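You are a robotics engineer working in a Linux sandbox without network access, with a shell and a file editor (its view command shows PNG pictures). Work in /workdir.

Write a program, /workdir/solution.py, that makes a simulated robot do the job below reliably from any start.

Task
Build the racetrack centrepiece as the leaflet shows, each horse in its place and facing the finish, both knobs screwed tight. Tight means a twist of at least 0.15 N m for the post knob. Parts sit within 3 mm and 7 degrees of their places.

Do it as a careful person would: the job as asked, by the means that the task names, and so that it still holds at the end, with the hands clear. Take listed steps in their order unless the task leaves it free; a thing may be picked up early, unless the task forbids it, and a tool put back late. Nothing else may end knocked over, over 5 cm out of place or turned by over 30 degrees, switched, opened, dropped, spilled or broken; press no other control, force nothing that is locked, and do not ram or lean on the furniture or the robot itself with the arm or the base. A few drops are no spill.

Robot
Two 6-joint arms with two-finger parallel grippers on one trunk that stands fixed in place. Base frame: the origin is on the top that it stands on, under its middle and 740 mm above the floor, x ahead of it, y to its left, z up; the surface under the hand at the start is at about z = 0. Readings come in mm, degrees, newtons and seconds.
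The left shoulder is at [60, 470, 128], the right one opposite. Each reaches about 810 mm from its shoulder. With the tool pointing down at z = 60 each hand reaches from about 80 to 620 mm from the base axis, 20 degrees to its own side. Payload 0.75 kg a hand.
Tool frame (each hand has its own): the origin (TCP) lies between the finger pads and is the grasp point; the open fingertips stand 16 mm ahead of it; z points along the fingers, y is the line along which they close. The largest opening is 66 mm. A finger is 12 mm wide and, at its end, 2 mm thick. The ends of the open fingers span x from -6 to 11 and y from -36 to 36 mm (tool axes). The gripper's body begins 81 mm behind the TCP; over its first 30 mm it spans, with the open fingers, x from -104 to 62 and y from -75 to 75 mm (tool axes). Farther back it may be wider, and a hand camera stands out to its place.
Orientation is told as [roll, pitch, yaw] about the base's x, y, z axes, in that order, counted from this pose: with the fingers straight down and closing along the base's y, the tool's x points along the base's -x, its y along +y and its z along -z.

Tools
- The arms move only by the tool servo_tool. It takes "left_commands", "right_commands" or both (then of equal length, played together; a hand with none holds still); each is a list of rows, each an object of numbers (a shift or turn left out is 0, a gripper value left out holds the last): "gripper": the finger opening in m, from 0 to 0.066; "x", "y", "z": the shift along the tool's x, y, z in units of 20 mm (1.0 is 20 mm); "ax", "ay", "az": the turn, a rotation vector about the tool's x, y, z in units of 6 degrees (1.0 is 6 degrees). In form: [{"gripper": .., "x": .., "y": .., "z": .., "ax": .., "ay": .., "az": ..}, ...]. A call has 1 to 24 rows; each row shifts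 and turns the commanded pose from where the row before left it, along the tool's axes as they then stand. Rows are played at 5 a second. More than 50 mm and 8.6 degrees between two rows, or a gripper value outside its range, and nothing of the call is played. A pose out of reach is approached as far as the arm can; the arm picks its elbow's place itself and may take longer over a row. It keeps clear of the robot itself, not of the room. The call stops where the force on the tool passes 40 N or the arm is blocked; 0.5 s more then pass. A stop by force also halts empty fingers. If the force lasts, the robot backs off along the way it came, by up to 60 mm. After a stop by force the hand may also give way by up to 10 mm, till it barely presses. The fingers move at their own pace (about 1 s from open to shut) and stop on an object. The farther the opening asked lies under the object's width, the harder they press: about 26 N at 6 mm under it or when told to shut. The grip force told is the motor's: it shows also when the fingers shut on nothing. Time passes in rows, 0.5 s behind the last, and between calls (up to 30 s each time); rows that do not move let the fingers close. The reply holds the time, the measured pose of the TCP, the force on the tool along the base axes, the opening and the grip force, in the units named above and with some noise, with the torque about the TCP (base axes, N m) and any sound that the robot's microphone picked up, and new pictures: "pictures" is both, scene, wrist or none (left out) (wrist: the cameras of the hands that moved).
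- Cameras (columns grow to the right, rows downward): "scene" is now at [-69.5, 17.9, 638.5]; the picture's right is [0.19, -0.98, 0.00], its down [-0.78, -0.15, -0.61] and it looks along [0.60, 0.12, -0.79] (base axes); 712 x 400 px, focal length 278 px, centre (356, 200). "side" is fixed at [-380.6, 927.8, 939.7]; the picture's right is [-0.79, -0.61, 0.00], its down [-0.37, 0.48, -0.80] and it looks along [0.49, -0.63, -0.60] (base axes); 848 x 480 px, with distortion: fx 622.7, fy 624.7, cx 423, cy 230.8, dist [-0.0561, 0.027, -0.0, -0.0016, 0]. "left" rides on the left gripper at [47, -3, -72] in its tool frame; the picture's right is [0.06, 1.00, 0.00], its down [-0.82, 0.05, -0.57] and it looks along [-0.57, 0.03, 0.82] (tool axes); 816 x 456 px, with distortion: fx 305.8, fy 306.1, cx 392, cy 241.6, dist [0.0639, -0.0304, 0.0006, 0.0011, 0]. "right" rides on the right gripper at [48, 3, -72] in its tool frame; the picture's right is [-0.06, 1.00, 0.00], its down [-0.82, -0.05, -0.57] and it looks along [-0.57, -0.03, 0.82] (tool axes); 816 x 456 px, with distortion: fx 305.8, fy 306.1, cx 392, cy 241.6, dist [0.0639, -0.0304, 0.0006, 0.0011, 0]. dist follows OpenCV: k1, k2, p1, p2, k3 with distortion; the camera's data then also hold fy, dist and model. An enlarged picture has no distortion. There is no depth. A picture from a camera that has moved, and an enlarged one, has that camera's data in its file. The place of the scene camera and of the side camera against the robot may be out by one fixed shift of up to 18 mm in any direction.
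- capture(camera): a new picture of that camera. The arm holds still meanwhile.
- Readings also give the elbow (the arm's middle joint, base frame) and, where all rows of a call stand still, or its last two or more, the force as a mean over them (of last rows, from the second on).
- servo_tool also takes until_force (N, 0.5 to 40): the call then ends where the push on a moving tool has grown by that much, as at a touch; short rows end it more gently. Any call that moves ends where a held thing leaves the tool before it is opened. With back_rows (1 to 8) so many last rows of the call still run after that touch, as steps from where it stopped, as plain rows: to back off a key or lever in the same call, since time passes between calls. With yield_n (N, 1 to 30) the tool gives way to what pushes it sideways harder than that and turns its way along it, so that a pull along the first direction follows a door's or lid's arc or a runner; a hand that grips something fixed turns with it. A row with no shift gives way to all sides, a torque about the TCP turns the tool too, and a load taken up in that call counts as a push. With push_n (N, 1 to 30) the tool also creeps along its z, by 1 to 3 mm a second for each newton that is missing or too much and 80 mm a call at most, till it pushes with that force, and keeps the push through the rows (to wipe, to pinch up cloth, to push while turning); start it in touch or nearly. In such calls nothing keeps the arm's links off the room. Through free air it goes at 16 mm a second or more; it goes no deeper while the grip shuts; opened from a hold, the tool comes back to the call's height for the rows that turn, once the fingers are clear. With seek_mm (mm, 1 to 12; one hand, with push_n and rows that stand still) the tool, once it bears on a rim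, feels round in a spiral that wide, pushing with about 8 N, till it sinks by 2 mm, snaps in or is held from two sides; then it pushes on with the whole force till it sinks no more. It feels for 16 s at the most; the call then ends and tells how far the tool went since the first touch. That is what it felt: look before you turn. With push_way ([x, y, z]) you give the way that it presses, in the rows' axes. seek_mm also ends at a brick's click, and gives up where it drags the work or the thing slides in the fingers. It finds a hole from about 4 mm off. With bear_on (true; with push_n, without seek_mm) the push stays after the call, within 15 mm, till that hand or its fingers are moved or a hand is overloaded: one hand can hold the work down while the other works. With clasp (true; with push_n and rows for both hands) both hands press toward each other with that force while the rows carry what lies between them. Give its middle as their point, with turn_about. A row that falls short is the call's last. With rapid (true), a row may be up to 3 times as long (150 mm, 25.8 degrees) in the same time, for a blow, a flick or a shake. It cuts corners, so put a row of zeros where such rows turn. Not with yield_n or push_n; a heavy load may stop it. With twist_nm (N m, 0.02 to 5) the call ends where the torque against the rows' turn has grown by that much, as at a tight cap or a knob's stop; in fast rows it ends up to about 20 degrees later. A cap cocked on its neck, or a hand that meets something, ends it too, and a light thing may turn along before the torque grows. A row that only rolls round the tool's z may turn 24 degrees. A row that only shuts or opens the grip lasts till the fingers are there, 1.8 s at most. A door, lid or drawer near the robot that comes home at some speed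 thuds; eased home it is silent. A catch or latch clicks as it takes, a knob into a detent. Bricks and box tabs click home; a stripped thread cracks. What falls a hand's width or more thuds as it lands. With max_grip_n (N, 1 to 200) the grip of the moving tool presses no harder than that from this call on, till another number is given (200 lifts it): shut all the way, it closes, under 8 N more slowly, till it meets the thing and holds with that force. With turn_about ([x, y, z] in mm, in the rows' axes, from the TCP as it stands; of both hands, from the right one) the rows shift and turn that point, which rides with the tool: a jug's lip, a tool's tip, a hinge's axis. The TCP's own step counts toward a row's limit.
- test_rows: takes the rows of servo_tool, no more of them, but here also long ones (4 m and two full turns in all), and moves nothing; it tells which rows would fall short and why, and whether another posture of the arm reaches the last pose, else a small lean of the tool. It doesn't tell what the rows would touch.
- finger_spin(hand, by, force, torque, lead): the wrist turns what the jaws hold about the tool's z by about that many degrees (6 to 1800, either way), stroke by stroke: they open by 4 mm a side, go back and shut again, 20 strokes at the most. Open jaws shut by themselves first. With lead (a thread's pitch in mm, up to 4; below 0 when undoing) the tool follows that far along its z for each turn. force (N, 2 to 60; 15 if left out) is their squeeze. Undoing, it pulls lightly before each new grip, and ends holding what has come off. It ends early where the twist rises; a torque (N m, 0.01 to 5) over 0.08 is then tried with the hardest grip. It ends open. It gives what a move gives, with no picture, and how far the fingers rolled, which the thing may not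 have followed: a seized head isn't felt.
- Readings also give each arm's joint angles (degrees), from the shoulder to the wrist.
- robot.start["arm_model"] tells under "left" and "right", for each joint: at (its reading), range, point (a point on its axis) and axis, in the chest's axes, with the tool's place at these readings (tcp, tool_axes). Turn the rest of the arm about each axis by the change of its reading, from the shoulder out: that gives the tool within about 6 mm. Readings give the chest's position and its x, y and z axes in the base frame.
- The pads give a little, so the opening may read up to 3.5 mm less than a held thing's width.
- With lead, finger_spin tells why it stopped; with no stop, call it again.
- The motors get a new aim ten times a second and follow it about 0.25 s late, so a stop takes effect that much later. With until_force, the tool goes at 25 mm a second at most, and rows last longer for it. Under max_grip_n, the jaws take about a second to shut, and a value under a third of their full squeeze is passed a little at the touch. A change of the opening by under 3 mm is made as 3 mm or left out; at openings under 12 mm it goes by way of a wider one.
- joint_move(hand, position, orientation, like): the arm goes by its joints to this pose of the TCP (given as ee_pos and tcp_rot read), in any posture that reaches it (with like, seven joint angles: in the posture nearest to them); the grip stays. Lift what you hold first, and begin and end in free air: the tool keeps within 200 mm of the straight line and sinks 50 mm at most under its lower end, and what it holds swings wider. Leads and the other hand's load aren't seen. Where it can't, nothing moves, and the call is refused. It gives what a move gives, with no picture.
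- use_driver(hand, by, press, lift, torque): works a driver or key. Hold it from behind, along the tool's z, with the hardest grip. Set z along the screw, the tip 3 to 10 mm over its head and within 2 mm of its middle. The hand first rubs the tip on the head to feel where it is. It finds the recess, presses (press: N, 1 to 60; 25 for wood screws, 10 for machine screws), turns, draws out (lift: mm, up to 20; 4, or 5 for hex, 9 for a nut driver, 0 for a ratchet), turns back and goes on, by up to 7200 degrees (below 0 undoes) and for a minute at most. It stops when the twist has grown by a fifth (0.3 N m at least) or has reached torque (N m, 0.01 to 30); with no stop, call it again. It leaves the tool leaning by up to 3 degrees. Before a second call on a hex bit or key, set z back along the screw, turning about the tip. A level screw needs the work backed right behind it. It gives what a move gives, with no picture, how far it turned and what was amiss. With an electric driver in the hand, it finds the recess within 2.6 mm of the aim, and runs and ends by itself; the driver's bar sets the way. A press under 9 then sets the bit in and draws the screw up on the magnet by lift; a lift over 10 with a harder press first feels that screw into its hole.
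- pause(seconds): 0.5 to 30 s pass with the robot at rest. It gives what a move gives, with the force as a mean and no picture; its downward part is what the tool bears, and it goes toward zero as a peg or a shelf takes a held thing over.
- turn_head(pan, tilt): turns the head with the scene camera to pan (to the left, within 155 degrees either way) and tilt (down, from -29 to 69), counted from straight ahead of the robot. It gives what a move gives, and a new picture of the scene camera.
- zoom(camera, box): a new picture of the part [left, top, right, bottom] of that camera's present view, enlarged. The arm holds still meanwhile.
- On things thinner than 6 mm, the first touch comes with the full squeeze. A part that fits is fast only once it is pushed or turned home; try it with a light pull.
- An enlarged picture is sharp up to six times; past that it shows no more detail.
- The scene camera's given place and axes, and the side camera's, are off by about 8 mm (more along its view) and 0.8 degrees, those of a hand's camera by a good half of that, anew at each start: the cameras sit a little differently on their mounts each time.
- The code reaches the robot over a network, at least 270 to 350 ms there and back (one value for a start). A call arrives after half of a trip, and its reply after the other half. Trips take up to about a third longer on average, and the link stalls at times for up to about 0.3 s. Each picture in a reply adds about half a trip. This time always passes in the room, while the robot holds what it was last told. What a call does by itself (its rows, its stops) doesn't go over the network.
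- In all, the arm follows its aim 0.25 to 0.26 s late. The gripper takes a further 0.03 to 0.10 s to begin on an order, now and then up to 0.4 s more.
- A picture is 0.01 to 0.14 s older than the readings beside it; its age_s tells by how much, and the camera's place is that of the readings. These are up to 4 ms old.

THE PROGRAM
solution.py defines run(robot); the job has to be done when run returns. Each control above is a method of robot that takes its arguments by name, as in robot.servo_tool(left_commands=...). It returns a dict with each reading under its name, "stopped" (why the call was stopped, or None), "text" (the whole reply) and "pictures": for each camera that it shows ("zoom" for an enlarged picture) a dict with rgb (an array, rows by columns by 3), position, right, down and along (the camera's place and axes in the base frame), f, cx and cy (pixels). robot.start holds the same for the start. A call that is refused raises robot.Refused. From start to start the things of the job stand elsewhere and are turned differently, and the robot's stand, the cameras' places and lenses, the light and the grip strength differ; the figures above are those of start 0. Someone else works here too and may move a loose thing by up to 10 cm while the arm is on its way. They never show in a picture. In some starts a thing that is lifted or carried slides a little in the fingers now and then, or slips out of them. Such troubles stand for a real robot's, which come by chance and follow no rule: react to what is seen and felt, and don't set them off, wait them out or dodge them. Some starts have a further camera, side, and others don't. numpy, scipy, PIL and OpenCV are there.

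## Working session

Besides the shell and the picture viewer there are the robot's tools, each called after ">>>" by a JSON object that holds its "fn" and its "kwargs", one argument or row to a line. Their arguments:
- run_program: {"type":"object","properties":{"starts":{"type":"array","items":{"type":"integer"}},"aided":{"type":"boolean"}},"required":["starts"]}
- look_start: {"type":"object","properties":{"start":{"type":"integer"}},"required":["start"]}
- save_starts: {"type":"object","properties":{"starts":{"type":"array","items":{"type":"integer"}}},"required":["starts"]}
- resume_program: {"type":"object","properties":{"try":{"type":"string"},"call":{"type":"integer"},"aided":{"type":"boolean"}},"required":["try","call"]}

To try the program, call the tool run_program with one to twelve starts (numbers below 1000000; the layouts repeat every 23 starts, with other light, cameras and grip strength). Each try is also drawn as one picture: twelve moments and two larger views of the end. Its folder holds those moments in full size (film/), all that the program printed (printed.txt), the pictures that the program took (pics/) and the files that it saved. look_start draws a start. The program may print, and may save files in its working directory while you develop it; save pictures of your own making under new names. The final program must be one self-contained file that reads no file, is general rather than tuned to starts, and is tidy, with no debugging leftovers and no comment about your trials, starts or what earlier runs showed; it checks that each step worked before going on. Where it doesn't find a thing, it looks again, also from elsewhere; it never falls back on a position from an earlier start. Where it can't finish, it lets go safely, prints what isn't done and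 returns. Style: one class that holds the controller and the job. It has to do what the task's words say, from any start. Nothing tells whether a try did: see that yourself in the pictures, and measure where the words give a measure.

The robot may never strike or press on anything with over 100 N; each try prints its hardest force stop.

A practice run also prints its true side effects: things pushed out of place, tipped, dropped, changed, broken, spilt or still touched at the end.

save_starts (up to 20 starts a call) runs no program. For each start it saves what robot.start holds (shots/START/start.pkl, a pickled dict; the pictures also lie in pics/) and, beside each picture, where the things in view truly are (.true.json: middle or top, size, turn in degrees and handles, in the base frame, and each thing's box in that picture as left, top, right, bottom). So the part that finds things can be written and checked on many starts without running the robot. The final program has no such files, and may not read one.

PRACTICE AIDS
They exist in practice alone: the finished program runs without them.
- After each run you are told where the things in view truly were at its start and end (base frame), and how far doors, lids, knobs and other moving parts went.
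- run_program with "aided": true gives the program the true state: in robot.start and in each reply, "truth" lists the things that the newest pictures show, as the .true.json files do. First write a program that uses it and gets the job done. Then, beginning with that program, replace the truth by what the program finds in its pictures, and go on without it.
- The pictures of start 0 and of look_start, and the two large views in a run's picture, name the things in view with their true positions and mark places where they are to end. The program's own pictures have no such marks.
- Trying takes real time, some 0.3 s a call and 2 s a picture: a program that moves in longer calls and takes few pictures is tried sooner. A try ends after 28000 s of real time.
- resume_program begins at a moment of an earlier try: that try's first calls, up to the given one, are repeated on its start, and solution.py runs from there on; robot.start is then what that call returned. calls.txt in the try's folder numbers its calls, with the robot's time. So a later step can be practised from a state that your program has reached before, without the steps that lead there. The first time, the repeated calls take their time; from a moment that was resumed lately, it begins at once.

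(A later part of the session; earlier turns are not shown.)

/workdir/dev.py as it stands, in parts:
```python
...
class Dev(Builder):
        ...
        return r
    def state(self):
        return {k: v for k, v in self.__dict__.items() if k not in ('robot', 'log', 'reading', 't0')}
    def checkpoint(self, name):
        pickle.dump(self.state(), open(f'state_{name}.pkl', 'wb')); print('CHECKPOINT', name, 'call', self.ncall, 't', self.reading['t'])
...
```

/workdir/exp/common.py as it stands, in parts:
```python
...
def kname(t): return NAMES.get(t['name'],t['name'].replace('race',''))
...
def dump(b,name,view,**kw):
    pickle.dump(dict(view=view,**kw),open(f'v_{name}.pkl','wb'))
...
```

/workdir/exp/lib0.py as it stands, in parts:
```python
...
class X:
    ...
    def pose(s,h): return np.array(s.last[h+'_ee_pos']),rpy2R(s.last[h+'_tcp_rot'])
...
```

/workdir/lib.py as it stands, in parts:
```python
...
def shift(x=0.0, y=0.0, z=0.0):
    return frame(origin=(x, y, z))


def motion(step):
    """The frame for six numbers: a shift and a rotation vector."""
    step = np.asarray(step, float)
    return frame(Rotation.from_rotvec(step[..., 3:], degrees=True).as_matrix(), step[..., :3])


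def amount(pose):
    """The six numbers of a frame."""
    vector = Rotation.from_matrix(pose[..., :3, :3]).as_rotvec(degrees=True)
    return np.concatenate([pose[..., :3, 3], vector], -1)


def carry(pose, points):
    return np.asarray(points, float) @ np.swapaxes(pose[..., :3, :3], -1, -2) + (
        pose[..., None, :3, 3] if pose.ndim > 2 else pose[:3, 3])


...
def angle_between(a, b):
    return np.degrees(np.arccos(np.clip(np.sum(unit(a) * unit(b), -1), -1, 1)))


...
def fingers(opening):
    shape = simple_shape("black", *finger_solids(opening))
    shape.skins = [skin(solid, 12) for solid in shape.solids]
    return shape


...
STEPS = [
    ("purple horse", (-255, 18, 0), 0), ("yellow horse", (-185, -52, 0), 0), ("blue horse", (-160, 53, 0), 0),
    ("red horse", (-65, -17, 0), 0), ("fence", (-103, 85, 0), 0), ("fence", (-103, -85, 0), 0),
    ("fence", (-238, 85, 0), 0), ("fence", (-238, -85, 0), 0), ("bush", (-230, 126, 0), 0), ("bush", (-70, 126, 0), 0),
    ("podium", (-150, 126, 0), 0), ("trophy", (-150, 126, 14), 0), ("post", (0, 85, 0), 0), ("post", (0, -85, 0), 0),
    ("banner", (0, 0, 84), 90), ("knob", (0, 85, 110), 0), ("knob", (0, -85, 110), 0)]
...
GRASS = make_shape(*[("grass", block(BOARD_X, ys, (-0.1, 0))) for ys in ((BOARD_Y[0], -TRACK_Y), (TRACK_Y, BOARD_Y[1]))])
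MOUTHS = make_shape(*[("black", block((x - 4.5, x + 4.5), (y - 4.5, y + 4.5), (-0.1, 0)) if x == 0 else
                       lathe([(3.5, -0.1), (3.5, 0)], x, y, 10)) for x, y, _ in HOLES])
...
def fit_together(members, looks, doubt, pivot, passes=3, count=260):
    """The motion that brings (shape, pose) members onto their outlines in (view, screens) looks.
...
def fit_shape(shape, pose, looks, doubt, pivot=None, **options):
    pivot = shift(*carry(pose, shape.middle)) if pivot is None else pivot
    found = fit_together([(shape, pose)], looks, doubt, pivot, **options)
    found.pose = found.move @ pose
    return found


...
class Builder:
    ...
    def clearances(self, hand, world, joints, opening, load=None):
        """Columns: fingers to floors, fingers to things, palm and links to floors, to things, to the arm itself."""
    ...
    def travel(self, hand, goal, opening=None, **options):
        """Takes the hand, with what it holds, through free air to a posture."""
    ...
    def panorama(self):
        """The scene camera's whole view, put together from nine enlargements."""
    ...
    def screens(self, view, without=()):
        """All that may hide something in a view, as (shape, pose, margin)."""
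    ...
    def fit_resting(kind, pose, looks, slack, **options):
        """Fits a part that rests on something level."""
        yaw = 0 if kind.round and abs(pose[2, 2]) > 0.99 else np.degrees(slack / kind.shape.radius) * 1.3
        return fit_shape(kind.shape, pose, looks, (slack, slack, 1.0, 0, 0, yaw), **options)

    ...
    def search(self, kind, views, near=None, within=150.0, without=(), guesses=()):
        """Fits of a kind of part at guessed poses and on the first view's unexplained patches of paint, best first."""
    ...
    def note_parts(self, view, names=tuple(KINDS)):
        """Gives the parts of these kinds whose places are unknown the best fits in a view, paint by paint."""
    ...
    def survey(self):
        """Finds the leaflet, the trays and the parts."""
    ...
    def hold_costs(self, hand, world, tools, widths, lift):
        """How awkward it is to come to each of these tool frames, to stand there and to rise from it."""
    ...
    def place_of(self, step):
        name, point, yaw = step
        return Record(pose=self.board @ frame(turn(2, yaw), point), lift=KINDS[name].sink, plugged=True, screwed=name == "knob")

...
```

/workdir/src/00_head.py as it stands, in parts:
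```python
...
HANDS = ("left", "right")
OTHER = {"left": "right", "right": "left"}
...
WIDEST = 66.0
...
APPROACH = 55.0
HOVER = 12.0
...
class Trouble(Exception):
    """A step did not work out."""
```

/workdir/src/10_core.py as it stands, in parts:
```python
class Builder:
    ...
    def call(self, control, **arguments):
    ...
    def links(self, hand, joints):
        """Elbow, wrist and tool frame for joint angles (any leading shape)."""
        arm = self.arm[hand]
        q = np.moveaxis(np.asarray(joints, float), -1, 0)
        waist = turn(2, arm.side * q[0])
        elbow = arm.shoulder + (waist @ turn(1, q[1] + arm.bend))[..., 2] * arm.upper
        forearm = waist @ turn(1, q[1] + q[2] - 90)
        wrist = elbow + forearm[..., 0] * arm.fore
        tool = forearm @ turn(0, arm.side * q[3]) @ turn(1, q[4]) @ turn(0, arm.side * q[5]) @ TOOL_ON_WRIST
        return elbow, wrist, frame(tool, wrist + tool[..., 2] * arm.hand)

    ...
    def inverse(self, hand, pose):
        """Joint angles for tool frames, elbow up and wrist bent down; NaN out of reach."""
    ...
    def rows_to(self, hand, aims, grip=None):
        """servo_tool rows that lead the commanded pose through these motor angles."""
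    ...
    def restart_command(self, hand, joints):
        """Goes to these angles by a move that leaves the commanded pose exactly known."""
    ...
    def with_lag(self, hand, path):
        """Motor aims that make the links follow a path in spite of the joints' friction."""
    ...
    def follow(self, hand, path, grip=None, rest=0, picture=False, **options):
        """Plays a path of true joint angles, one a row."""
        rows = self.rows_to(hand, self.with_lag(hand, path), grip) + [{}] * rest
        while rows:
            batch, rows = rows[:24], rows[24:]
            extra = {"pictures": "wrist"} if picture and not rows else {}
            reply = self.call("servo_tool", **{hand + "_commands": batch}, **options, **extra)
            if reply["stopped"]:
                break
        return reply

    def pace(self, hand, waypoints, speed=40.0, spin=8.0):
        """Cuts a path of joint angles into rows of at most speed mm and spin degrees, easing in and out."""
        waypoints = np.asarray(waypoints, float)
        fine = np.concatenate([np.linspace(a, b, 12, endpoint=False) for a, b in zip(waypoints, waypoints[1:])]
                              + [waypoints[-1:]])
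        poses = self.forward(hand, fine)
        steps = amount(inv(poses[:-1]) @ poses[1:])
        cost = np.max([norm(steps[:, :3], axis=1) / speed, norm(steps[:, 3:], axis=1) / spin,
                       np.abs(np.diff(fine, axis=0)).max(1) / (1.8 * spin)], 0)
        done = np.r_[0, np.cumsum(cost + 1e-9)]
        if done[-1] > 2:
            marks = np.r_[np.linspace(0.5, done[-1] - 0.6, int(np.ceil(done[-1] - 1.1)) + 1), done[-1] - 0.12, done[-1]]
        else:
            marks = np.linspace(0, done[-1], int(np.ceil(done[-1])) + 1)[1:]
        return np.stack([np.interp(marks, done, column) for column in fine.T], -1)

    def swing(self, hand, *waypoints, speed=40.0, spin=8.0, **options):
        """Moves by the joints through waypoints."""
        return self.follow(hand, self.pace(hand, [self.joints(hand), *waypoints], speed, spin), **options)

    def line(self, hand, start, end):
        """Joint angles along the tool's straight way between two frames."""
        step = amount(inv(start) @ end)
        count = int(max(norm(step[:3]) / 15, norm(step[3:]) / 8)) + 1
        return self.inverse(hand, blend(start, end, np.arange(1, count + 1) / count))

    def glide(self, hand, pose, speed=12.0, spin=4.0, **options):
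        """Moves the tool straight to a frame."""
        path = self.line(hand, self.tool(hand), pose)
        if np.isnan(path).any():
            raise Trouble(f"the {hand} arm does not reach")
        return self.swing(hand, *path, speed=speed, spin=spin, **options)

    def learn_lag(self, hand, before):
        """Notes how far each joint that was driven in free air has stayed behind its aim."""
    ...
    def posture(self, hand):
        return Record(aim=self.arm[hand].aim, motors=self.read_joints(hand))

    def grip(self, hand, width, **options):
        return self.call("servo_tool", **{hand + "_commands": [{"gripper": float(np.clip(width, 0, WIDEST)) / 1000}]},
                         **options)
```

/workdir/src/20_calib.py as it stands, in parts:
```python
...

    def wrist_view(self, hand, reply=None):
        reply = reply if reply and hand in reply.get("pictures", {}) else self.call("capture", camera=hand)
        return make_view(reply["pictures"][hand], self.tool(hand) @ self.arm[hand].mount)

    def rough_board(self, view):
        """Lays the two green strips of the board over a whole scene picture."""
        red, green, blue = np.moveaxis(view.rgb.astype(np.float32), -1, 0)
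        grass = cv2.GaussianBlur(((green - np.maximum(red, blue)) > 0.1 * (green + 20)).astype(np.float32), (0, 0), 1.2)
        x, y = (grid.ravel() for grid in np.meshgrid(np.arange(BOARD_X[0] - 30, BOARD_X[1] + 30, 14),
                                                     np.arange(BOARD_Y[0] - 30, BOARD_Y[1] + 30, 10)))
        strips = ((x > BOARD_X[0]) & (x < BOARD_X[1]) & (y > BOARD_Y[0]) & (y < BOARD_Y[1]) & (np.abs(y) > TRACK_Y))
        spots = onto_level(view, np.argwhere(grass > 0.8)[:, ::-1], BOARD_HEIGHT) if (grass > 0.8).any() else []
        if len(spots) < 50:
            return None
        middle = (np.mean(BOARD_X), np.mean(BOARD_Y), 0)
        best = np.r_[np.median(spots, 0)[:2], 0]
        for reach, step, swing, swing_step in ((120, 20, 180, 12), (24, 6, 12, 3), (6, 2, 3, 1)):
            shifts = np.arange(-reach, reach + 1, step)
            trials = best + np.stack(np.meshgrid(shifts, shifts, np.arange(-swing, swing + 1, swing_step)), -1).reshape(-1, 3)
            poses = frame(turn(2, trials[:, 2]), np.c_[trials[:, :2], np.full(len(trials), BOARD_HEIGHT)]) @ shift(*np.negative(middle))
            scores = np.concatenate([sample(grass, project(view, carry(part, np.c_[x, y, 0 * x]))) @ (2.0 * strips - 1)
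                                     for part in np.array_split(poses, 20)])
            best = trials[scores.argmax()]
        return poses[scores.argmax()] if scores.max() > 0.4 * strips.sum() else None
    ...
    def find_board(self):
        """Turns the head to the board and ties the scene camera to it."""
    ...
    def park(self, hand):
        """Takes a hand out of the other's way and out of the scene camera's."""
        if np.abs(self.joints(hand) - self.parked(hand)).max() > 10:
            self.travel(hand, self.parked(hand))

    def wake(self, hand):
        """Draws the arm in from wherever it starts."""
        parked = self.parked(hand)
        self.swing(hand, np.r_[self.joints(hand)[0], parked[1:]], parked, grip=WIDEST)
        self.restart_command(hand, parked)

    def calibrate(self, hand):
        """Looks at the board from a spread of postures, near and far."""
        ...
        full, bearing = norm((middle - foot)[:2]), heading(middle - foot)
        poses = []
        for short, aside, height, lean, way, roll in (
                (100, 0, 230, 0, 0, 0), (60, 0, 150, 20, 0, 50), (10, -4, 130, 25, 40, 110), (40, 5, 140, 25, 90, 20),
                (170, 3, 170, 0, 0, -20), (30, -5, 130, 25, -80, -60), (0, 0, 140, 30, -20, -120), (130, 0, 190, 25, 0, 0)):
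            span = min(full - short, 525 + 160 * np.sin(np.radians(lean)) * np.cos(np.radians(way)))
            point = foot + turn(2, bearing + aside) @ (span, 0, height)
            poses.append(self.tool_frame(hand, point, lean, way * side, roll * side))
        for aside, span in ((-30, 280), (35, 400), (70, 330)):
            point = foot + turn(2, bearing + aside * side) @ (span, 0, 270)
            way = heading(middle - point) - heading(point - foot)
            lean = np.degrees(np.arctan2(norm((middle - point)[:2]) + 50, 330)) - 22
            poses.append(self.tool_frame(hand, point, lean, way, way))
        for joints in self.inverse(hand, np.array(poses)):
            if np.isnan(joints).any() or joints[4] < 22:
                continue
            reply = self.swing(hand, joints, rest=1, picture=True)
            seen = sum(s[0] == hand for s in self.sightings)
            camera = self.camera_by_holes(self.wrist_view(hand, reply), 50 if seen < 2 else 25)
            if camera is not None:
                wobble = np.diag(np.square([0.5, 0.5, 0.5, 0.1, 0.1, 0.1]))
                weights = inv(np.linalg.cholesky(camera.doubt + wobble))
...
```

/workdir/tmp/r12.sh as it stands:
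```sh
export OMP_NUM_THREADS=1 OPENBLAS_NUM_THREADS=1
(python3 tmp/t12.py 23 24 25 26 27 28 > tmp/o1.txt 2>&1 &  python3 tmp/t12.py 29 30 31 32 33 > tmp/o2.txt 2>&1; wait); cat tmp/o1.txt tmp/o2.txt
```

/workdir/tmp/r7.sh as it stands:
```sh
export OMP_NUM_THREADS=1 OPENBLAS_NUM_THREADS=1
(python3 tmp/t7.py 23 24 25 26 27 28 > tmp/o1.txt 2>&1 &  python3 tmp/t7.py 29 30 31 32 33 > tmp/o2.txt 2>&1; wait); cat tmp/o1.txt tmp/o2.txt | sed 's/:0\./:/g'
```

```bash
cd /workdir && cat > src/60_move.py <<'E'

    # ------------------------------------------------------------ taking a part

    def opening_for(self, hand, part, tool, width):
        """As wide an opening round a part as the things next to it allow."""
        world = self.world(hand, [part], other_parked=True)
        joints = self.inverse(hand, np.array([tool, tool @ shift(z=-15)]))
        rooms = [self.clearances(hand, world, joints, width + extra)[:, 1].min() for extra in (24, 20, 16, 12)]
        return min(width + 24 - 4 * int(np.argmax(np.minimum(rooms, 5) - 0.1 * np.arange(4))), WIDEST)

    def look_at(self, part, views):
        """Brings a resting part's pose up to date from fresh views; tells whether it is still there."""
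        looks = [(view, self.screens(view, [part])) for view in views]
        lying = abs(part.pose[2, 2]) < 0.99
        fit = self.fit_resting(part.kind, part.pose, looks, 3.5, passes=4)
        print(f"  look {part.name} {fit.score:.2f} {fit.share:.2f}", amount(inv(part.pose) @ fit.pose))  #D
        if fit.score < 0.55 or lying:
            fits = self.search(part.kind, views, part.pose[:3, 3], 45, [part], [fit.pose])
            print("  search", [(round(f.worth, 2), amount(inv(part.pose) @ f.pose).round()) for f in fits[:3]])  #D
            if fits[0].worth < 0.5:
                return False
            fit = fits[0]
        part.pose = fit.pose
        return True

    def settle_on(self, hand, tool, spots, tolerance, tries=3):
        """Nudges the hand until spots in its frame stand level within a tolerance of where a tool frame has them."""
        for attempt in range(tries + 1):
            gap = carry(self.tool(hand), spots) - carry(tool, spots)
            miss = norm(gap[:, :2], axis=1).max()
            print("  settle", gap.mean(0), "%.2f" % miss)  #D
            if attempt == tries or (miss < tolerance and abs(gap[:, 2].mean()) < 3):
                return miss
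            before = self.posture(hand)
            self.glide(hand, tool, rest=1)
            self.learn_lag(hand, before)

    def pick(self, part, plan):
        """Takes a part as planned; gives up, empty-handed, where a look shows that the plan no longer fits."""
        hand, kind = plan.hand, part.kind
        grasp = inv(part.pose) @ plan.tool
        opening = self.opening_for(hand, part, plan.tool, plan.width)
        reply = self.travel(hand, self.inverse(hand, plan.tool @ shift(z=-APPROACH)), opening, rest=1, picture=True)
        if not self.look_at(part, [self.wrist_view(hand, reply)]):
            raise Trouble(f"the {part.name} is not where it was", lost=part)
        variants = part.pose @ kind.symmetry @ grasp
        changes = amount(inv(plan.tool) @ variants)
        nearest = norm(changes, axis=1).argmin()
        tool = variants[nearest]
        cost = self.hold_costs(hand, self.world(hand, [part]), tool[None], np.array([plan.width]), plan.lift)
        if norm(changes[nearest]) > 16 or np.isinf(cost[0]):
            return False
        before = self.posture(hand)
        above = tool @ shift(z=-0.55 * APPROACH)
        path = np.r_[self.line(hand, self.tool(hand), above), self.line(hand, above, tool)]
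        self.swing(hand, *path, speed=14, spin=4, rest=1)
        if (inv(tool) @ self.tool(hand))[2, 3] < -5:
            self.back_off(hand)
            raise Trouble(f"the fingers landed on the {part.name}", lost=part)
        self.learn_lag(hand, before)
        self.settle_on(hand, tool, [(0, 0, 12)], 1.8, 2)
        slack = amount(inv(self.tool(hand)) @ tool) * (1, 0, 1, 0, 1, 0)
        self.grip(hand, 0)
        print("  grip %.1f of %.0f" % (self.opening(hand), plan.width))  #D
        if not plan.width - 6.5 < self.opening(hand) < plan.width + 3:
            self.grip(hand, opening)
            self.back_off(hand)
            raise Trouble(f"the {part.name} was missed", lost=part)
        self.arm[hand].held = Record(part=part, in_hand=motion(slack) @ inv(tool) @ part.pose, width=plan.width)
        part.pose, part.plugged = None, False
        self.glide(hand, shift(z=plan.lift + HOVER) @ tool)
        return True

    def back_off(self, hand, **options):
        return self.glide(hand, self.tool(hand) @ shift(z=-APPROACH), speed=18, **options)

    # ------------------------------------------------------------ setting a part down

    def landmarks(self, near):
        """What can be seen of the board, and of what is built on it, round a point."""
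        built = [(part.kind.shape, part.pose) for part in self.parts
                 if part.plugged and norm((part.pose[:3, 3] - near)[:2]) < 110]
        return [(GRASS, self.board), (MOUTHS, self.board)] + built

    def follow_board(self, view, near):
        """Keeps up with the board, should it have been nudged; gives its motion."""
        fit = fit_together(self.landmarks(near), [(view, self.screens(view))], (1.5, 1.5, 0, 0, 0, 0.3), shift(*near), count=400)
        print("  board", fit.scores, amount(shift(*-near) @ fit.move @ shift(*near)))  #D
        move = fit.move if fit.score > 0.35 else np.eye(4)
        self.board = move @ self.board
        for part in self.parts:
            if part.plugged:
                part.pose = move @ part.pose
        return move

    def arm_error(self, view, near):
        """The motion that takes the board to where this hand, as it stands, finds it."""
        fit = fit_together(self.landmarks(near), [(view, self.screens(view))], (1.5, 1.5, 1.0, 0.2, 0.2, 0.3), shift(*near), count=500)
        print("  error", fit.scores, amount(shift(*-near) @ fit.move @ shift(*near)), fit.spread)  #D
        return fit.move if fit.score > 0.3 else np.eye(4)

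    def fit_held(self, hand, views):
        """Measures how the part sits in the fingers."""
        held, tool = self.arm[hand].held, self.tool(hand)
        looks = [(view, self.screens(view)) for view in views]
        shape, pivot = held.part.kind.shape, tool @ shift(z=10)
        fit = fit_shape(shape, tool @ held.in_hand, looks, (2, 1, 2, 1.5, 3, 1), pivot, passes=4)
        print("  held", fit.scores, amount(inv(pivot) @ fit.move @ pivot), fit.spread)  #D
        held.in_hand = inv(tool) @ fit.pose
        return fit

    def seat_tool(self, hand, place):
        """The handiest tool frame that has the held part at a place."""
        held = self.arm[hand].held
        tools = place.pose @ held.part.kind.symmetry @ inv(held.in_hand)
        cost = self.hold_costs(hand, self.world(hand), tools, np.full(len(tools), held.width), place.lift)
        cost += np.nan_to_num(np.abs(self.inverse(hand, tools) - self.joints(hand))[:, 5]) / 900
        if np.isinf(cost.min()):
            raise Trouble(f"the {held.part.name} is held awkwardly")
        return tools[cost.argmin()]

    def hover(self, hand, place):
        """Carries the held part over a place and sights it there; gives the pose that it has to reach."""
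        held = self.arm[hand].held
        tool = self.seat_tool(hand, place)
        target = tool @ held.in_hand
        reply = self.travel(hand, self.inverse(hand, shift(z=place.lift + HOVER) @ tool), rest=1, picture=True)
        wrist = self.wrist_view(hand, reply)
        scene = self.scene_zoom(carry(target, held.part.kind.shape.corners + (0, 0, place.lift)))
        error = np.eye(4)
        if place.plugged:
            held.part.pose = self.tool(hand) @ held.in_hand
            moved = self.follow_board(scene, target[:3, 3])
            place.pose, target = moved @ place.pose, moved @ target
            error = self.arm_error(wrist, target[:3, 3])
            held.part.pose = None
        scene.pose = error @ scene.pose
        self.fit_held(hand, [wrist, scene])
        return error @ target, error

    def sink(self, hand, place, target):
        """Lowers the held part into its seat."""
        held = self.arm[hand].held
        kind = held.part.kind
        tool = target @ inv(held.in_hand)
        ends = carry(held.in_hand, [(x, 0, -kind.foot) for x in kind.shape.corners[:, 0].max() * np.array([-0.7, 0.7]) * (not kind.round)])
        if place.plugged:
            before = self.posture(hand)
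            self.glide(hand, shift(z=place.lift + 3.5) @ tool, speed=6, rest=1)
            self.learn_lag(hand, before)
            self.settle_on(hand, shift(z=place.lift + 3.5) @ tool, ends, 0.8)
        if place.screwed:
            return
        self.glide(hand, shift(z=-2) @ tool, speed=5, rest=1)
        gap = carry(self.tool(hand), ends) - carry(tool, ends)
        print("  sunk", gap.mean(0), self.reading[hand + "_force"])  #D
        if place.plugged and gap[:, 2].mean() > 2:
            self.feel_in(hand, tool)
            gap = carry(self.tool(hand), ends) - carry(tool, ends)
            print("  felt", gap.mean(0), self.reading[hand + "_force"])  #D

    def feel_in(self, hand, tool):
        """Presses lightly and circles, so that a part that stands on its seat's rim finds the way in."""
        path = [self.inverse(hand, shift(radius * np.cos(angle), radius * np.sin(angle), -2) @ tool)
                for radius, angle in zip(np.r_[np.linspace(0.8, 3, 20), 1.5, 0], np.arange(22) * 1.05)]
        self.follow(hand, path, rest=1)

    def put(self, hand, place):
        """Sets the held part at a place and checks that it sits there."""
        arm = self.arm[hand]
        part, width = arm.held.part, arm.held.width
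        target, error = self.hover(hand, place)
        self.sink(hand, place, target)
        if place.screwed:
            raise KeyboardInterrupt  #D
        self.grip(hand, self.opening_for(hand, part, self.tool(hand), width) - 4)
        arm.held, part.pose = None, inv(error) @ target
        wrist = self.wrist_view(hand, self.back_off(hand, rest=1, picture=True))
        wrist.pose = inv(error) @ wrist.pose
        views = [wrist, self.scene_zoom(carry(part.pose, part.kind.shape.corners))]
        fit = fit_shape(part.kind.shape, part.pose, [(view, self.screens(view, [part])) for view in views], (1.5, 1.5, 2, 2, 2, 1.5), passes=4)
        off = amount(inv(part.pose) @ fit.pose)
        print("  put", fit.scores, off)  #D
        if fit.score < 0.4 or (place.plugged and (norm(off[:3]) > 3 or norm(off[3:5]) > 6)):
            raise Trouble(f"the {part.name} does not sit", lost=part)
        part.plugged = place.plugged
E
cat > src/70_job.py <<'E'

    # ------------------------------------------------------------ the job

    def do_step(self, step):
        name = step[0]
        goal = self.place_of(step)
        loose = [part for part in self.parts if part.name == name and part.step is None]
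        for _ in range(10):
            try:
                if all(part.pose is None for part in loose):
                    for hand in HANDS:
                        self.park(hand)
                    self.note_parts(self.panorama())
                plans = [(self.plan(part, goal), part) for part in loose if part.pose is not None]
                plans = [pair for pair in plans if pair[0]]
                if not plans:
                    raise Trouble("no plan")
                plan, part = min(plans, key=lambda pair: pair[0].cost)
                print(f"PLAN {name} {plan.hand} slant {angle_between(plan.tool[:3, 2], (0, 0, -1)):.0f} cost {plan.cost:.1f} at", part.pose[:3, 3], "to", plan.place.pose[:3, 3], "t", self.reading["t"])  #D
                self.park(OTHER[plan.hand])
                if self.pick(part, plan):
                    self.put(plan.hand, plan.place)
                    if plan.place is goal:
                        part.step = step
                        return
            except Trouble as trouble:
                print("TROUBLE", trouble)  #D
                if trouble.lost:
                    trouble.lost.pose = None
                for hand in HANDS:
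                    if self.arm[hand].held:
                        if self.opening(hand) > 3:
                            raise
                        self.arm[hand].held = None
        raise Trouble(f"the {name} is not in its place")
E
python3 - <<'E'
p='/workdir/src/00_head.py'; s=open(p).read()
s=s.replace('''    """A step did not work out."""
''','''    """A step did not work out; lost names a part whose pose can no longer be trusted."""

    def __init__(self, message, lost=None):
        super().__init__(message)
        self.lost = lost
''')
open(p,'w').write(s)
p='/workdir/src/10_core.py'; s=open(p).read()
s=s.replace('''        rows = self.rows_to(hand, self.with_lag(hand, path), grip) + [{}] * rest
        while rows:''','''        arm = self.arm[hand]
        if np.isnan(path).any():
            raise Trouble(f"the {hand} arm does not reach")
        rows = self.rows_to(hand, self.with_lag(hand, path), grip) + [{}] * rest
        while rows:''')
s=s.replace('''            if reply["stopped"]:
                break
        return reply
''','''            if "out of reach" in reply["text"]:
                self.refused.append((hand, arm.command))
                self.restart_command(hand, self.joints(hand))
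                raise Trouble(f"the {hand} arm fell short")
            if reply["stopped"]:
                break
        return reply
''')
s=s.replace('''        waypoints = np.asarray(waypoints, float)
''','''        waypoints = np.asarray(waypoints, float)
        if np.isnan(waypoints).any():
            raise Trouble(f"the {hand} arm does not reach")
''')
s=s.replace('''        path = self.line(hand, self.tool(hand), pose)
        if np.isnan(path).any():
            raise Trouble(f"the {hand} arm does not reach")
        return self.swing(hand, *path, speed=speed, spin=spin, **options)''','''        return self.swing(hand, *self.line(hand, self.tool(hand), pose), speed=speed, spin=spin, **options)''')
open(p,'w').write(s)
p='/workdir/src/20_calib.py'; s=open(p).read()
old=s[s.index('        for aside, span in ((-30'):s.index('        for joints in self.inverse(hand, np.array(poses))')]
s=s.replace(old,'')
open(p,'w').write(s)
p='/workdir/dev.py'; s=open(p).read()
s=s.replace("    def state(self):",'''    def wrist_view(self, hand, reply=None):
        v = super().wrist_view(hand, reply); self.keep(hand, v); return v
    def scene_zoom(self, *a, **k):
        v = super().scene_zoom(*a, **k); self.keep('zoom', v); return v
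    def keep(self, name, v):
        if self.bench is None: return
        os.makedirs('v', exist_ok=True)
        st = {k: x for k, x in self.state().items() if k not in ('overview', 'sightings')}
        st['reading'] = {k: x for k, x in self.reading.items() if k != 'pictures'}
        st['parts'] = [Record(**{**vars(p), 'kind': None}) for p in self.parts]
        st['arm'] = {h: Record(**{**vars(a), 'held': a.held and Record(**{**vars(a.held), 'part': [p is a.held.part for p in self.parts].index(True)})}) for h, a in self.arm.items()}
        pickle.dump((Record(**{**vars(v), 'rgb': cv2.imencode('.jpg', v.rgb[:, :, ::-1], [1, 97])[1]}), st), open(f'v/{self.ncall:04d}_{name}.pkl', 'wb'))
    def pick(self, part, plan):
        print(f'[{self.ncall}] pick'); return super().pick(part, plan)
    def put(self, hand, place):
        print(f'[{self.ncall}] put'); part = self.arm[hand].held.part
        try: return super().put(hand, place)
        finally:
            T = [t for t in self.reading.get('truth') or [] if kname(t) == part.name]
            if T:
                t = min(T, key=lambda t: norm(np.array(t['centre']) - place.pose[:3, 3]))
                print('  truth', t['centre'], t['yaw'], t['tilt'], 'want', carry(place.pose, part.kind.shape.middle).round(1))
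    def state(self):''')
open(p,'w').write(s)
E
cat > exp/e7.py <<'E'
def main(b):
    for h in HANDS: b.wake(h)
    r=b.call('test_rows',left_commands=[{'z':5.0},{'x':14.0},{'x':-50.0}]); print({k:v for k,v in r.items() if k!='pictures'})
    r=b.call('test_rows',left_commands=[{'z':1.0}]); print(r['text'])
    b.find_board()
    for h in HANDS: b.calibrate(h)
    print('board',amount(b.board),len(b.sightings))
    b.survey(); b.checkpoint('survey'); print([p.name for p in b.parts if p.pose is None])
    n=0
    try:
        for step in STEPS:
            b.do_step(step); n+=1; b.checkpoint(f's{n}')
    except KeyboardInterrupt: b.checkpoint('knob')
    except Trouble as e: print('FAIL',e); print('FAIL',e,file=OUT)
    print('steps',n,'t',b.reading['t'],file=OUT)
E
cat > mkx.sh <<'E'
#!/bin/bash
cd /workdir; cat exp/common.py exp/$1.py > tmp/e.py; ./mk.sh tmp/e.py
E
chmod +x mkx.sh; ./mkx.sh e7
```

```text
(no output)
```

>>> {"fn": "run_program", "kwargs": {
  "starts": [0,1,4],
  "aided": true
}}

```text
start 0: the program ran to its end; ended at 252 s after 172 calls; force stops 0; side effects: none; picture: runs/009_start0/film.png
truly, at the start (base frame, mm): track fence middle [202.0, 368.0, 30.0], turned -93.0 degrees; track fence middle [252.0, 365.0, 30.0], turned -93.0 degrees; track fence middle [302.0, 362.0, 30.0], turned -93.0 degrees; track fence middle [352.0, 359.0, 30.0], turned -93.0 degrees; red racehorse middle [397.0, -226.0, 38.0], turned -96.0 degrees; blue racehorse middle [298.0, -215.0, 38.0], turned -96.0 degrees; yellow racehorse middle [447.0, -232.0, 38.0], turned -96.0 degrees; purple racehorse middle [348.0, -221.0, 38.0], turned -96.0 degrees; finish post middle [233.0, 467.0, 73.0], turned -93.0 degrees; finish post middle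 [313.0, 462.0, 73.0], turned -93.0 degrees; finish banner middle [566.0, -274.0, 13.0], turned 85.0 degrees; rose bush middle [253.0, -305.0, 26.0], turned -115.0 degrees; rose bush middle [200.0, -360.0, 26.0], turned -3.0 degrees; podium middle [151.0, -272.0, 16.0], turned -160.0 degrees; gold trophy middle [654.0, 333.0, 21.0], turned 103.0 degrees; post knob middle [506.0, 542.0, 12.0], turned 87.0 degrees
truly, at the end (base frame, mm): track fence middle [202.0, 368.0, 30.0], turned -93.0 degrees; track fence middle [252.0, 365.0, 30.0], turned -93.0 degrees; track fence middle [302.0, 362.0, 30.0], turned -93.0 degrees; track fence middle [352.0, 359.0, 30.0], turned -93.0 degrees; red racehorse middle [397.0, -226.0, 38.0], turned -96.0 degrees; blue racehorse middle [298.0, -215.0, 38.0], turned -96.0 degrees; yellow racehorse middle [447.0, -232.0, 38.0], turned -96.0 degrees; purple racehorse middle [344.0, 191.0, 27.0], turned -94.0 degrees; finish post middle [233.0, 467.0, 73.0], turned -93.0 degrees; finish post middle [313.0, 462.0, 73.0], turned -93.0 degrees; finish banner middle [566.0, -274.0, 13.0], turned 85.0 degrees; rose bush middle [253.0, -305.0, 26.0], turned -115.0 degrees; rose bush middle [200.0, -360.0, 26.0], turned -3.0 degrees; podium middle [151.0, -272.0, 16.0], turned -160.0 degrees; gold trophy middle [654.0, 333.0, 21.0], turned 103.0 degrees; post knob middle [506.0, 542.0, 12.0], turned 87.0 degrees
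FAIL the purple horse is not in its place
steps 0 t 212.5

start 1: the program ran to its end; ended at 188 s after 93 calls; force stops 0; side effects: none; picture: runs/009_start1/film.png
truly, at the start (base frame, mm): track fence middle [234.0, 364.0, 30.0], turned -91.0 degrees; track fence middle [284.0, 362.0, 30.0], turned -91.0 degrees; track fence middle [334.0, 361.0, 30.0], turned -91.0 degrees; track fence middle [384.0, 360.0, 30.0], turned -91.0 degrees; red racehorse middle [422.0, -205.0, 38.0], turned -93.0 degrees; blue racehorse middle [322.0, -199.0, 38.0], turned -93.0 degrees; yellow racehorse middle [472.0, -207.0, 38.0], turned -93.0 degrees; purple racehorse middle [372.0, -202.0, 38.0], turned -93.0 degrees; finish post middle [261.0, 463.0, 73.0], turned -91.0 degrees; finish post middle [341.0, 461.0, 73.0], turned -91.0 degrees; finish banner middle [615.0, -303.0, 13.0], turned -80.0 degrees; rose bush middle [595.0, -368.0, 13.0], turned -128.0 degrees; rose bush middle [115.0, -306.0, 26.0], turned -4.0 degrees; podium middle [223.0, -288.0, 16.0], turned -155.0 degrees; gold trophy middle [503.0, 529.0, 21.0], turned -90.0 degrees; post knob middle [333.0, 552.0, 12.0], turned 21.0 degrees
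truly, at the end (base frame, mm): track fence middle [234.0, 364.0, 30.0], turned -91.0 degrees; track fence middle [284.0, 362.0, 30.0], turned -91.0 degrees; track fence middle [334.0, 361.0, 30.0], turned -91.0 degrees; track fence middle [384.0, 360.0, 30.0], turned -91.0 degrees; red racehorse middle [421.0, -205.0, 38.0], turned -93.0 degrees; blue racehorse middle [321.0, -200.0, 38.0], turned -93.0 degrees; yellow racehorse middle [471.0, -207.0, 38.0], turned -93.0 degrees; purple racehorse middle [416.0, 207.0, 27.0], turned -93.0 degrees; finish post middle [261.0, 463.0, 73.0], turned -91.0 degrees; finish post middle [341.0, 461.0, 73.0], turned -91.0 degrees; finish banner middle [615.0, -303.0, 13.0], turned -80.0 degrees; rose bush middle [595.0, -368.0, 13.0], turned -128.0 degrees; rose bush middle [115.0, -306.0, 26.0], turned -4.0 degrees; podium middle [223.0, -288.0, 16.0], turned -155.0 degrees; gold trophy middle [503.0, 529.0, 21.0], turned -90.0 degrees; post knob middle [333.0, 552.0, 12.0], turned 21.0 degrees
FAIL the purple horse is not in its place
steps 0 t 182.6

start 4: the program ran to its end; ended at 361 s after 242 calls; force stops 0; side effects: none; picture: runs/009_start4/film.png
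truly, at the start (base frame, mm): track fence middle [229.0, 304.0, 30.0], turned -89.0 degrees; track fence middle [279.0, 305.0, 30.0], turned -89.0 degrees; track fence middle [329.0, 306.0, 30.0], turned -89.0 degrees; track fence middle [379.0, 306.0, 30.0], turned -89.0 degrees; red racehorse middle [352.0, -277.0, 38.0], turned -89.0 degrees; blue racehorse middle [252.0, -280.0, 38.0], turned -89.0 degrees; yellow racehorse middle [402.0, -276.0, 38.0], turned -89.0 degrees; purple racehorse middle [302.0, -279.0, 38.0], turned -89.0 degrees; finish post middle [253.0, 405.0, 73.0], turned -89.0 degrees; finish post middle [333.0, 406.0, 73.0], turned -89.0 degrees; finish banner middle [536.0, -310.0, 13.0], turned 146.0 degrees; rose bush middle [180.0, -353.0, 26.0], turned 95.0 degrees; rose bush middle [542.0, -440.0, 26.0], turned 20.0 degrees; podium middle [313.0, -499.0, 16.0], turned 77.0 degrees; gold trophy middle [550.0, 304.0, 21.0], turned 4.0 degrees; post knob middle [469.0, 279.0, 12.0], turned -57.0 degrees
truly, at the end (base frame, mm): track fence middle [229.0, 304.0, 30.0], turned -89.0 degrees; track fence middle [279.0, 305.0, 30.0], turned -89.0 degrees; track fence middle [329.0, 306.0, 30.0], turned -89.0 degrees; track fence middle [379.0, 306.0, 30.0], turned -89.0 degrees; red racehorse middle [348.0, -278.0, 38.0], turned -88.0 degrees; blue racehorse middle [248.0, -281.0, 38.0], turned -88.0 degrees; yellow racehorse middle [313.0, 59.0, 27.0], turned -89.0 degrees; purple racehorse middle [347.0, 131.0, 51.0], turned -89.0 degrees; finish post middle [253.0, 405.0, 73.0], turned -89.0 degrees; finish post middle [333.0, 406.0, 73.0], turned -89.0 degrees; finish banner middle [536.0, -310.0, 13.0], turned 146.0 degrees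; rose bush middle [180.0, -353.0, 26.0], turned 95.0 degrees; rose bush middle [542.0, -440.0, 26.0], turned 20.0 degrees; podium middle [313.0, -499.0, 16.0], turned 77.0 degrees; gold trophy middle [550.0, 304.0, 21.0], turned 4.0 degrees; post knob middle [469.0, 279.0, 12.0], turned -57.0 degrees
FAIL the yellow horse is not in its place
steps 1 t 314.3
```

```bash
cd /workdir && cut -c1-260 runs/009_start1/log.txt | head -70
```

```text
{'stopped': None, 'text': "left hand would fall short: row 2, 3 (row 2: the arm would meet the robot's body; short by 33.0 mm and 0.0 degrees; no clear posture reaches the last pose from here)", 'left hand would fall short': "row 2, 3 (row 2: the arm would mee
every row is in reach
board [349.76 -48.14  18.97  -0.    -0.   -93.64] 15
CHECKPOINT survey call 37 t 78.7
['bush', 'knob']
PLAN purple horse right slant 8 cost 4.2 at [ 375.89 -203.85   16.56] to [336.92  17.81  18.97] t 78.7
[37] pick
  look purple horse 0.85 1.00 [-0.27 -1.49  0.74  0.    0.    0.12]
  settle [-0.71 -1.15 -4.65] 1.35
  settle [ 1.72  0.66 -1.04] 1.85
  settle [ 0.37 -0.86 -1.17] 0.94
  grip 11.2 of 13
[43] put
  board [(102, 0.61), (105, 0.15)] [ 2.23 -0.15  0.    0.    0.   -0.01]
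  error [(112, 0.71), (100, 0.12)] [ 0.26  0.5  -0.2   0.02 -0.11 -0.04] [0.22 0.33 0.2  0.17 0.14 0.15]
  held [(52, 0.81), (42, 0.79)] [-0.44 -0.15 -0.55  0.31  0.14  0.11] [0.27 0.19 0.48 0.58 0.61 0.32]
  settle [-0.24 -3.83 -3.04] 3.84
  settle [-0.32 -3.71 -2.91] 3.73
  settle [-0.48 -0.55 -3.24] 0.79
  settle [-0.67  0.92 -2.83] 1.19
  sunk [ 1.91  3.99 11.45] [0.4, 0.9, 17.8]
  felt [ 2.05  5.35 11.06] [1.5, 3.8, 4.9]
  put [(70, 0.48), (63, 0.25)] [-0.02  3.43 -0.64  2.9  -0.29 -0.13]
  truth [336.0, 24.0, 51.0] -93.0 0 want [339.2  17.9  39.5]
TROUBLE the purple horse does not sit
PLAN purple horse left slant 0 cost 0.1 at [349.01  22.47  19.32] to [383.91 205.2   18.97] t 138.9
[65] pick
  look purple horse 0.67 1.00 [ 2.01 -7.43  0.4   0.    0.    1.04]
  settle [-1.18  0.66 -8.9 ] 1.35
  settle [-0.19  2.46 -8.1 ] 2.47
  settle [-1.    1.51 -6.36] 1.81
  grip 10.8 of 13
[71] put
  board [(32, 0.91), (125, 0.15)] [-0.1   0.26  0.    0.    0.    0.15]
  error [(107, 0.81), (51, 0.12)] [-0.41 -0.01  0.23 -0.   -0.14  0.04] [0.28 0.24 0.22 0.19 0.14 0.13]
  held [(51, 0.57), (36, 0.17)] [ 0.45 -0.27 -1.37 -0.27 -1.36  0.02] [0.35 0.29 0.54 0.77 0.97 0.43]
  settle [-0.55 -2.65 -0.33] 2.73
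  settle [ 0.98 -1.7   0.19] 2.02
  settle [ 1.45 -1.4   0.69] 2.10
  settle [ 1.45 -1.86  3.69] 2.37
  sunk [ 3.13 -1.63  3.03] [2.1, -0.7, 11.6]
  felt [2.24 0.58 3.32] [-4.4, 4.6, 3.4]
  put [(84, 0.11), (69, 0.24)] [-0.2   0.6  -1.82  0.02 -0.47  0.36]
  truth [416.0, 207.0, 27.0] -93.0 91 want [383.9 205.5  39.5]
TROUBLE the purple horse does not sit
TROUBLE no plan
TROUBLE no plan
TROUBLE no plan
TROUBLE no plan
TROUBLE no plan
TROUBLE no plan
TROUBLE no plan
TROUBLE no plan
FAIL the purple horse is not in its place
real 230 cpu 29
```

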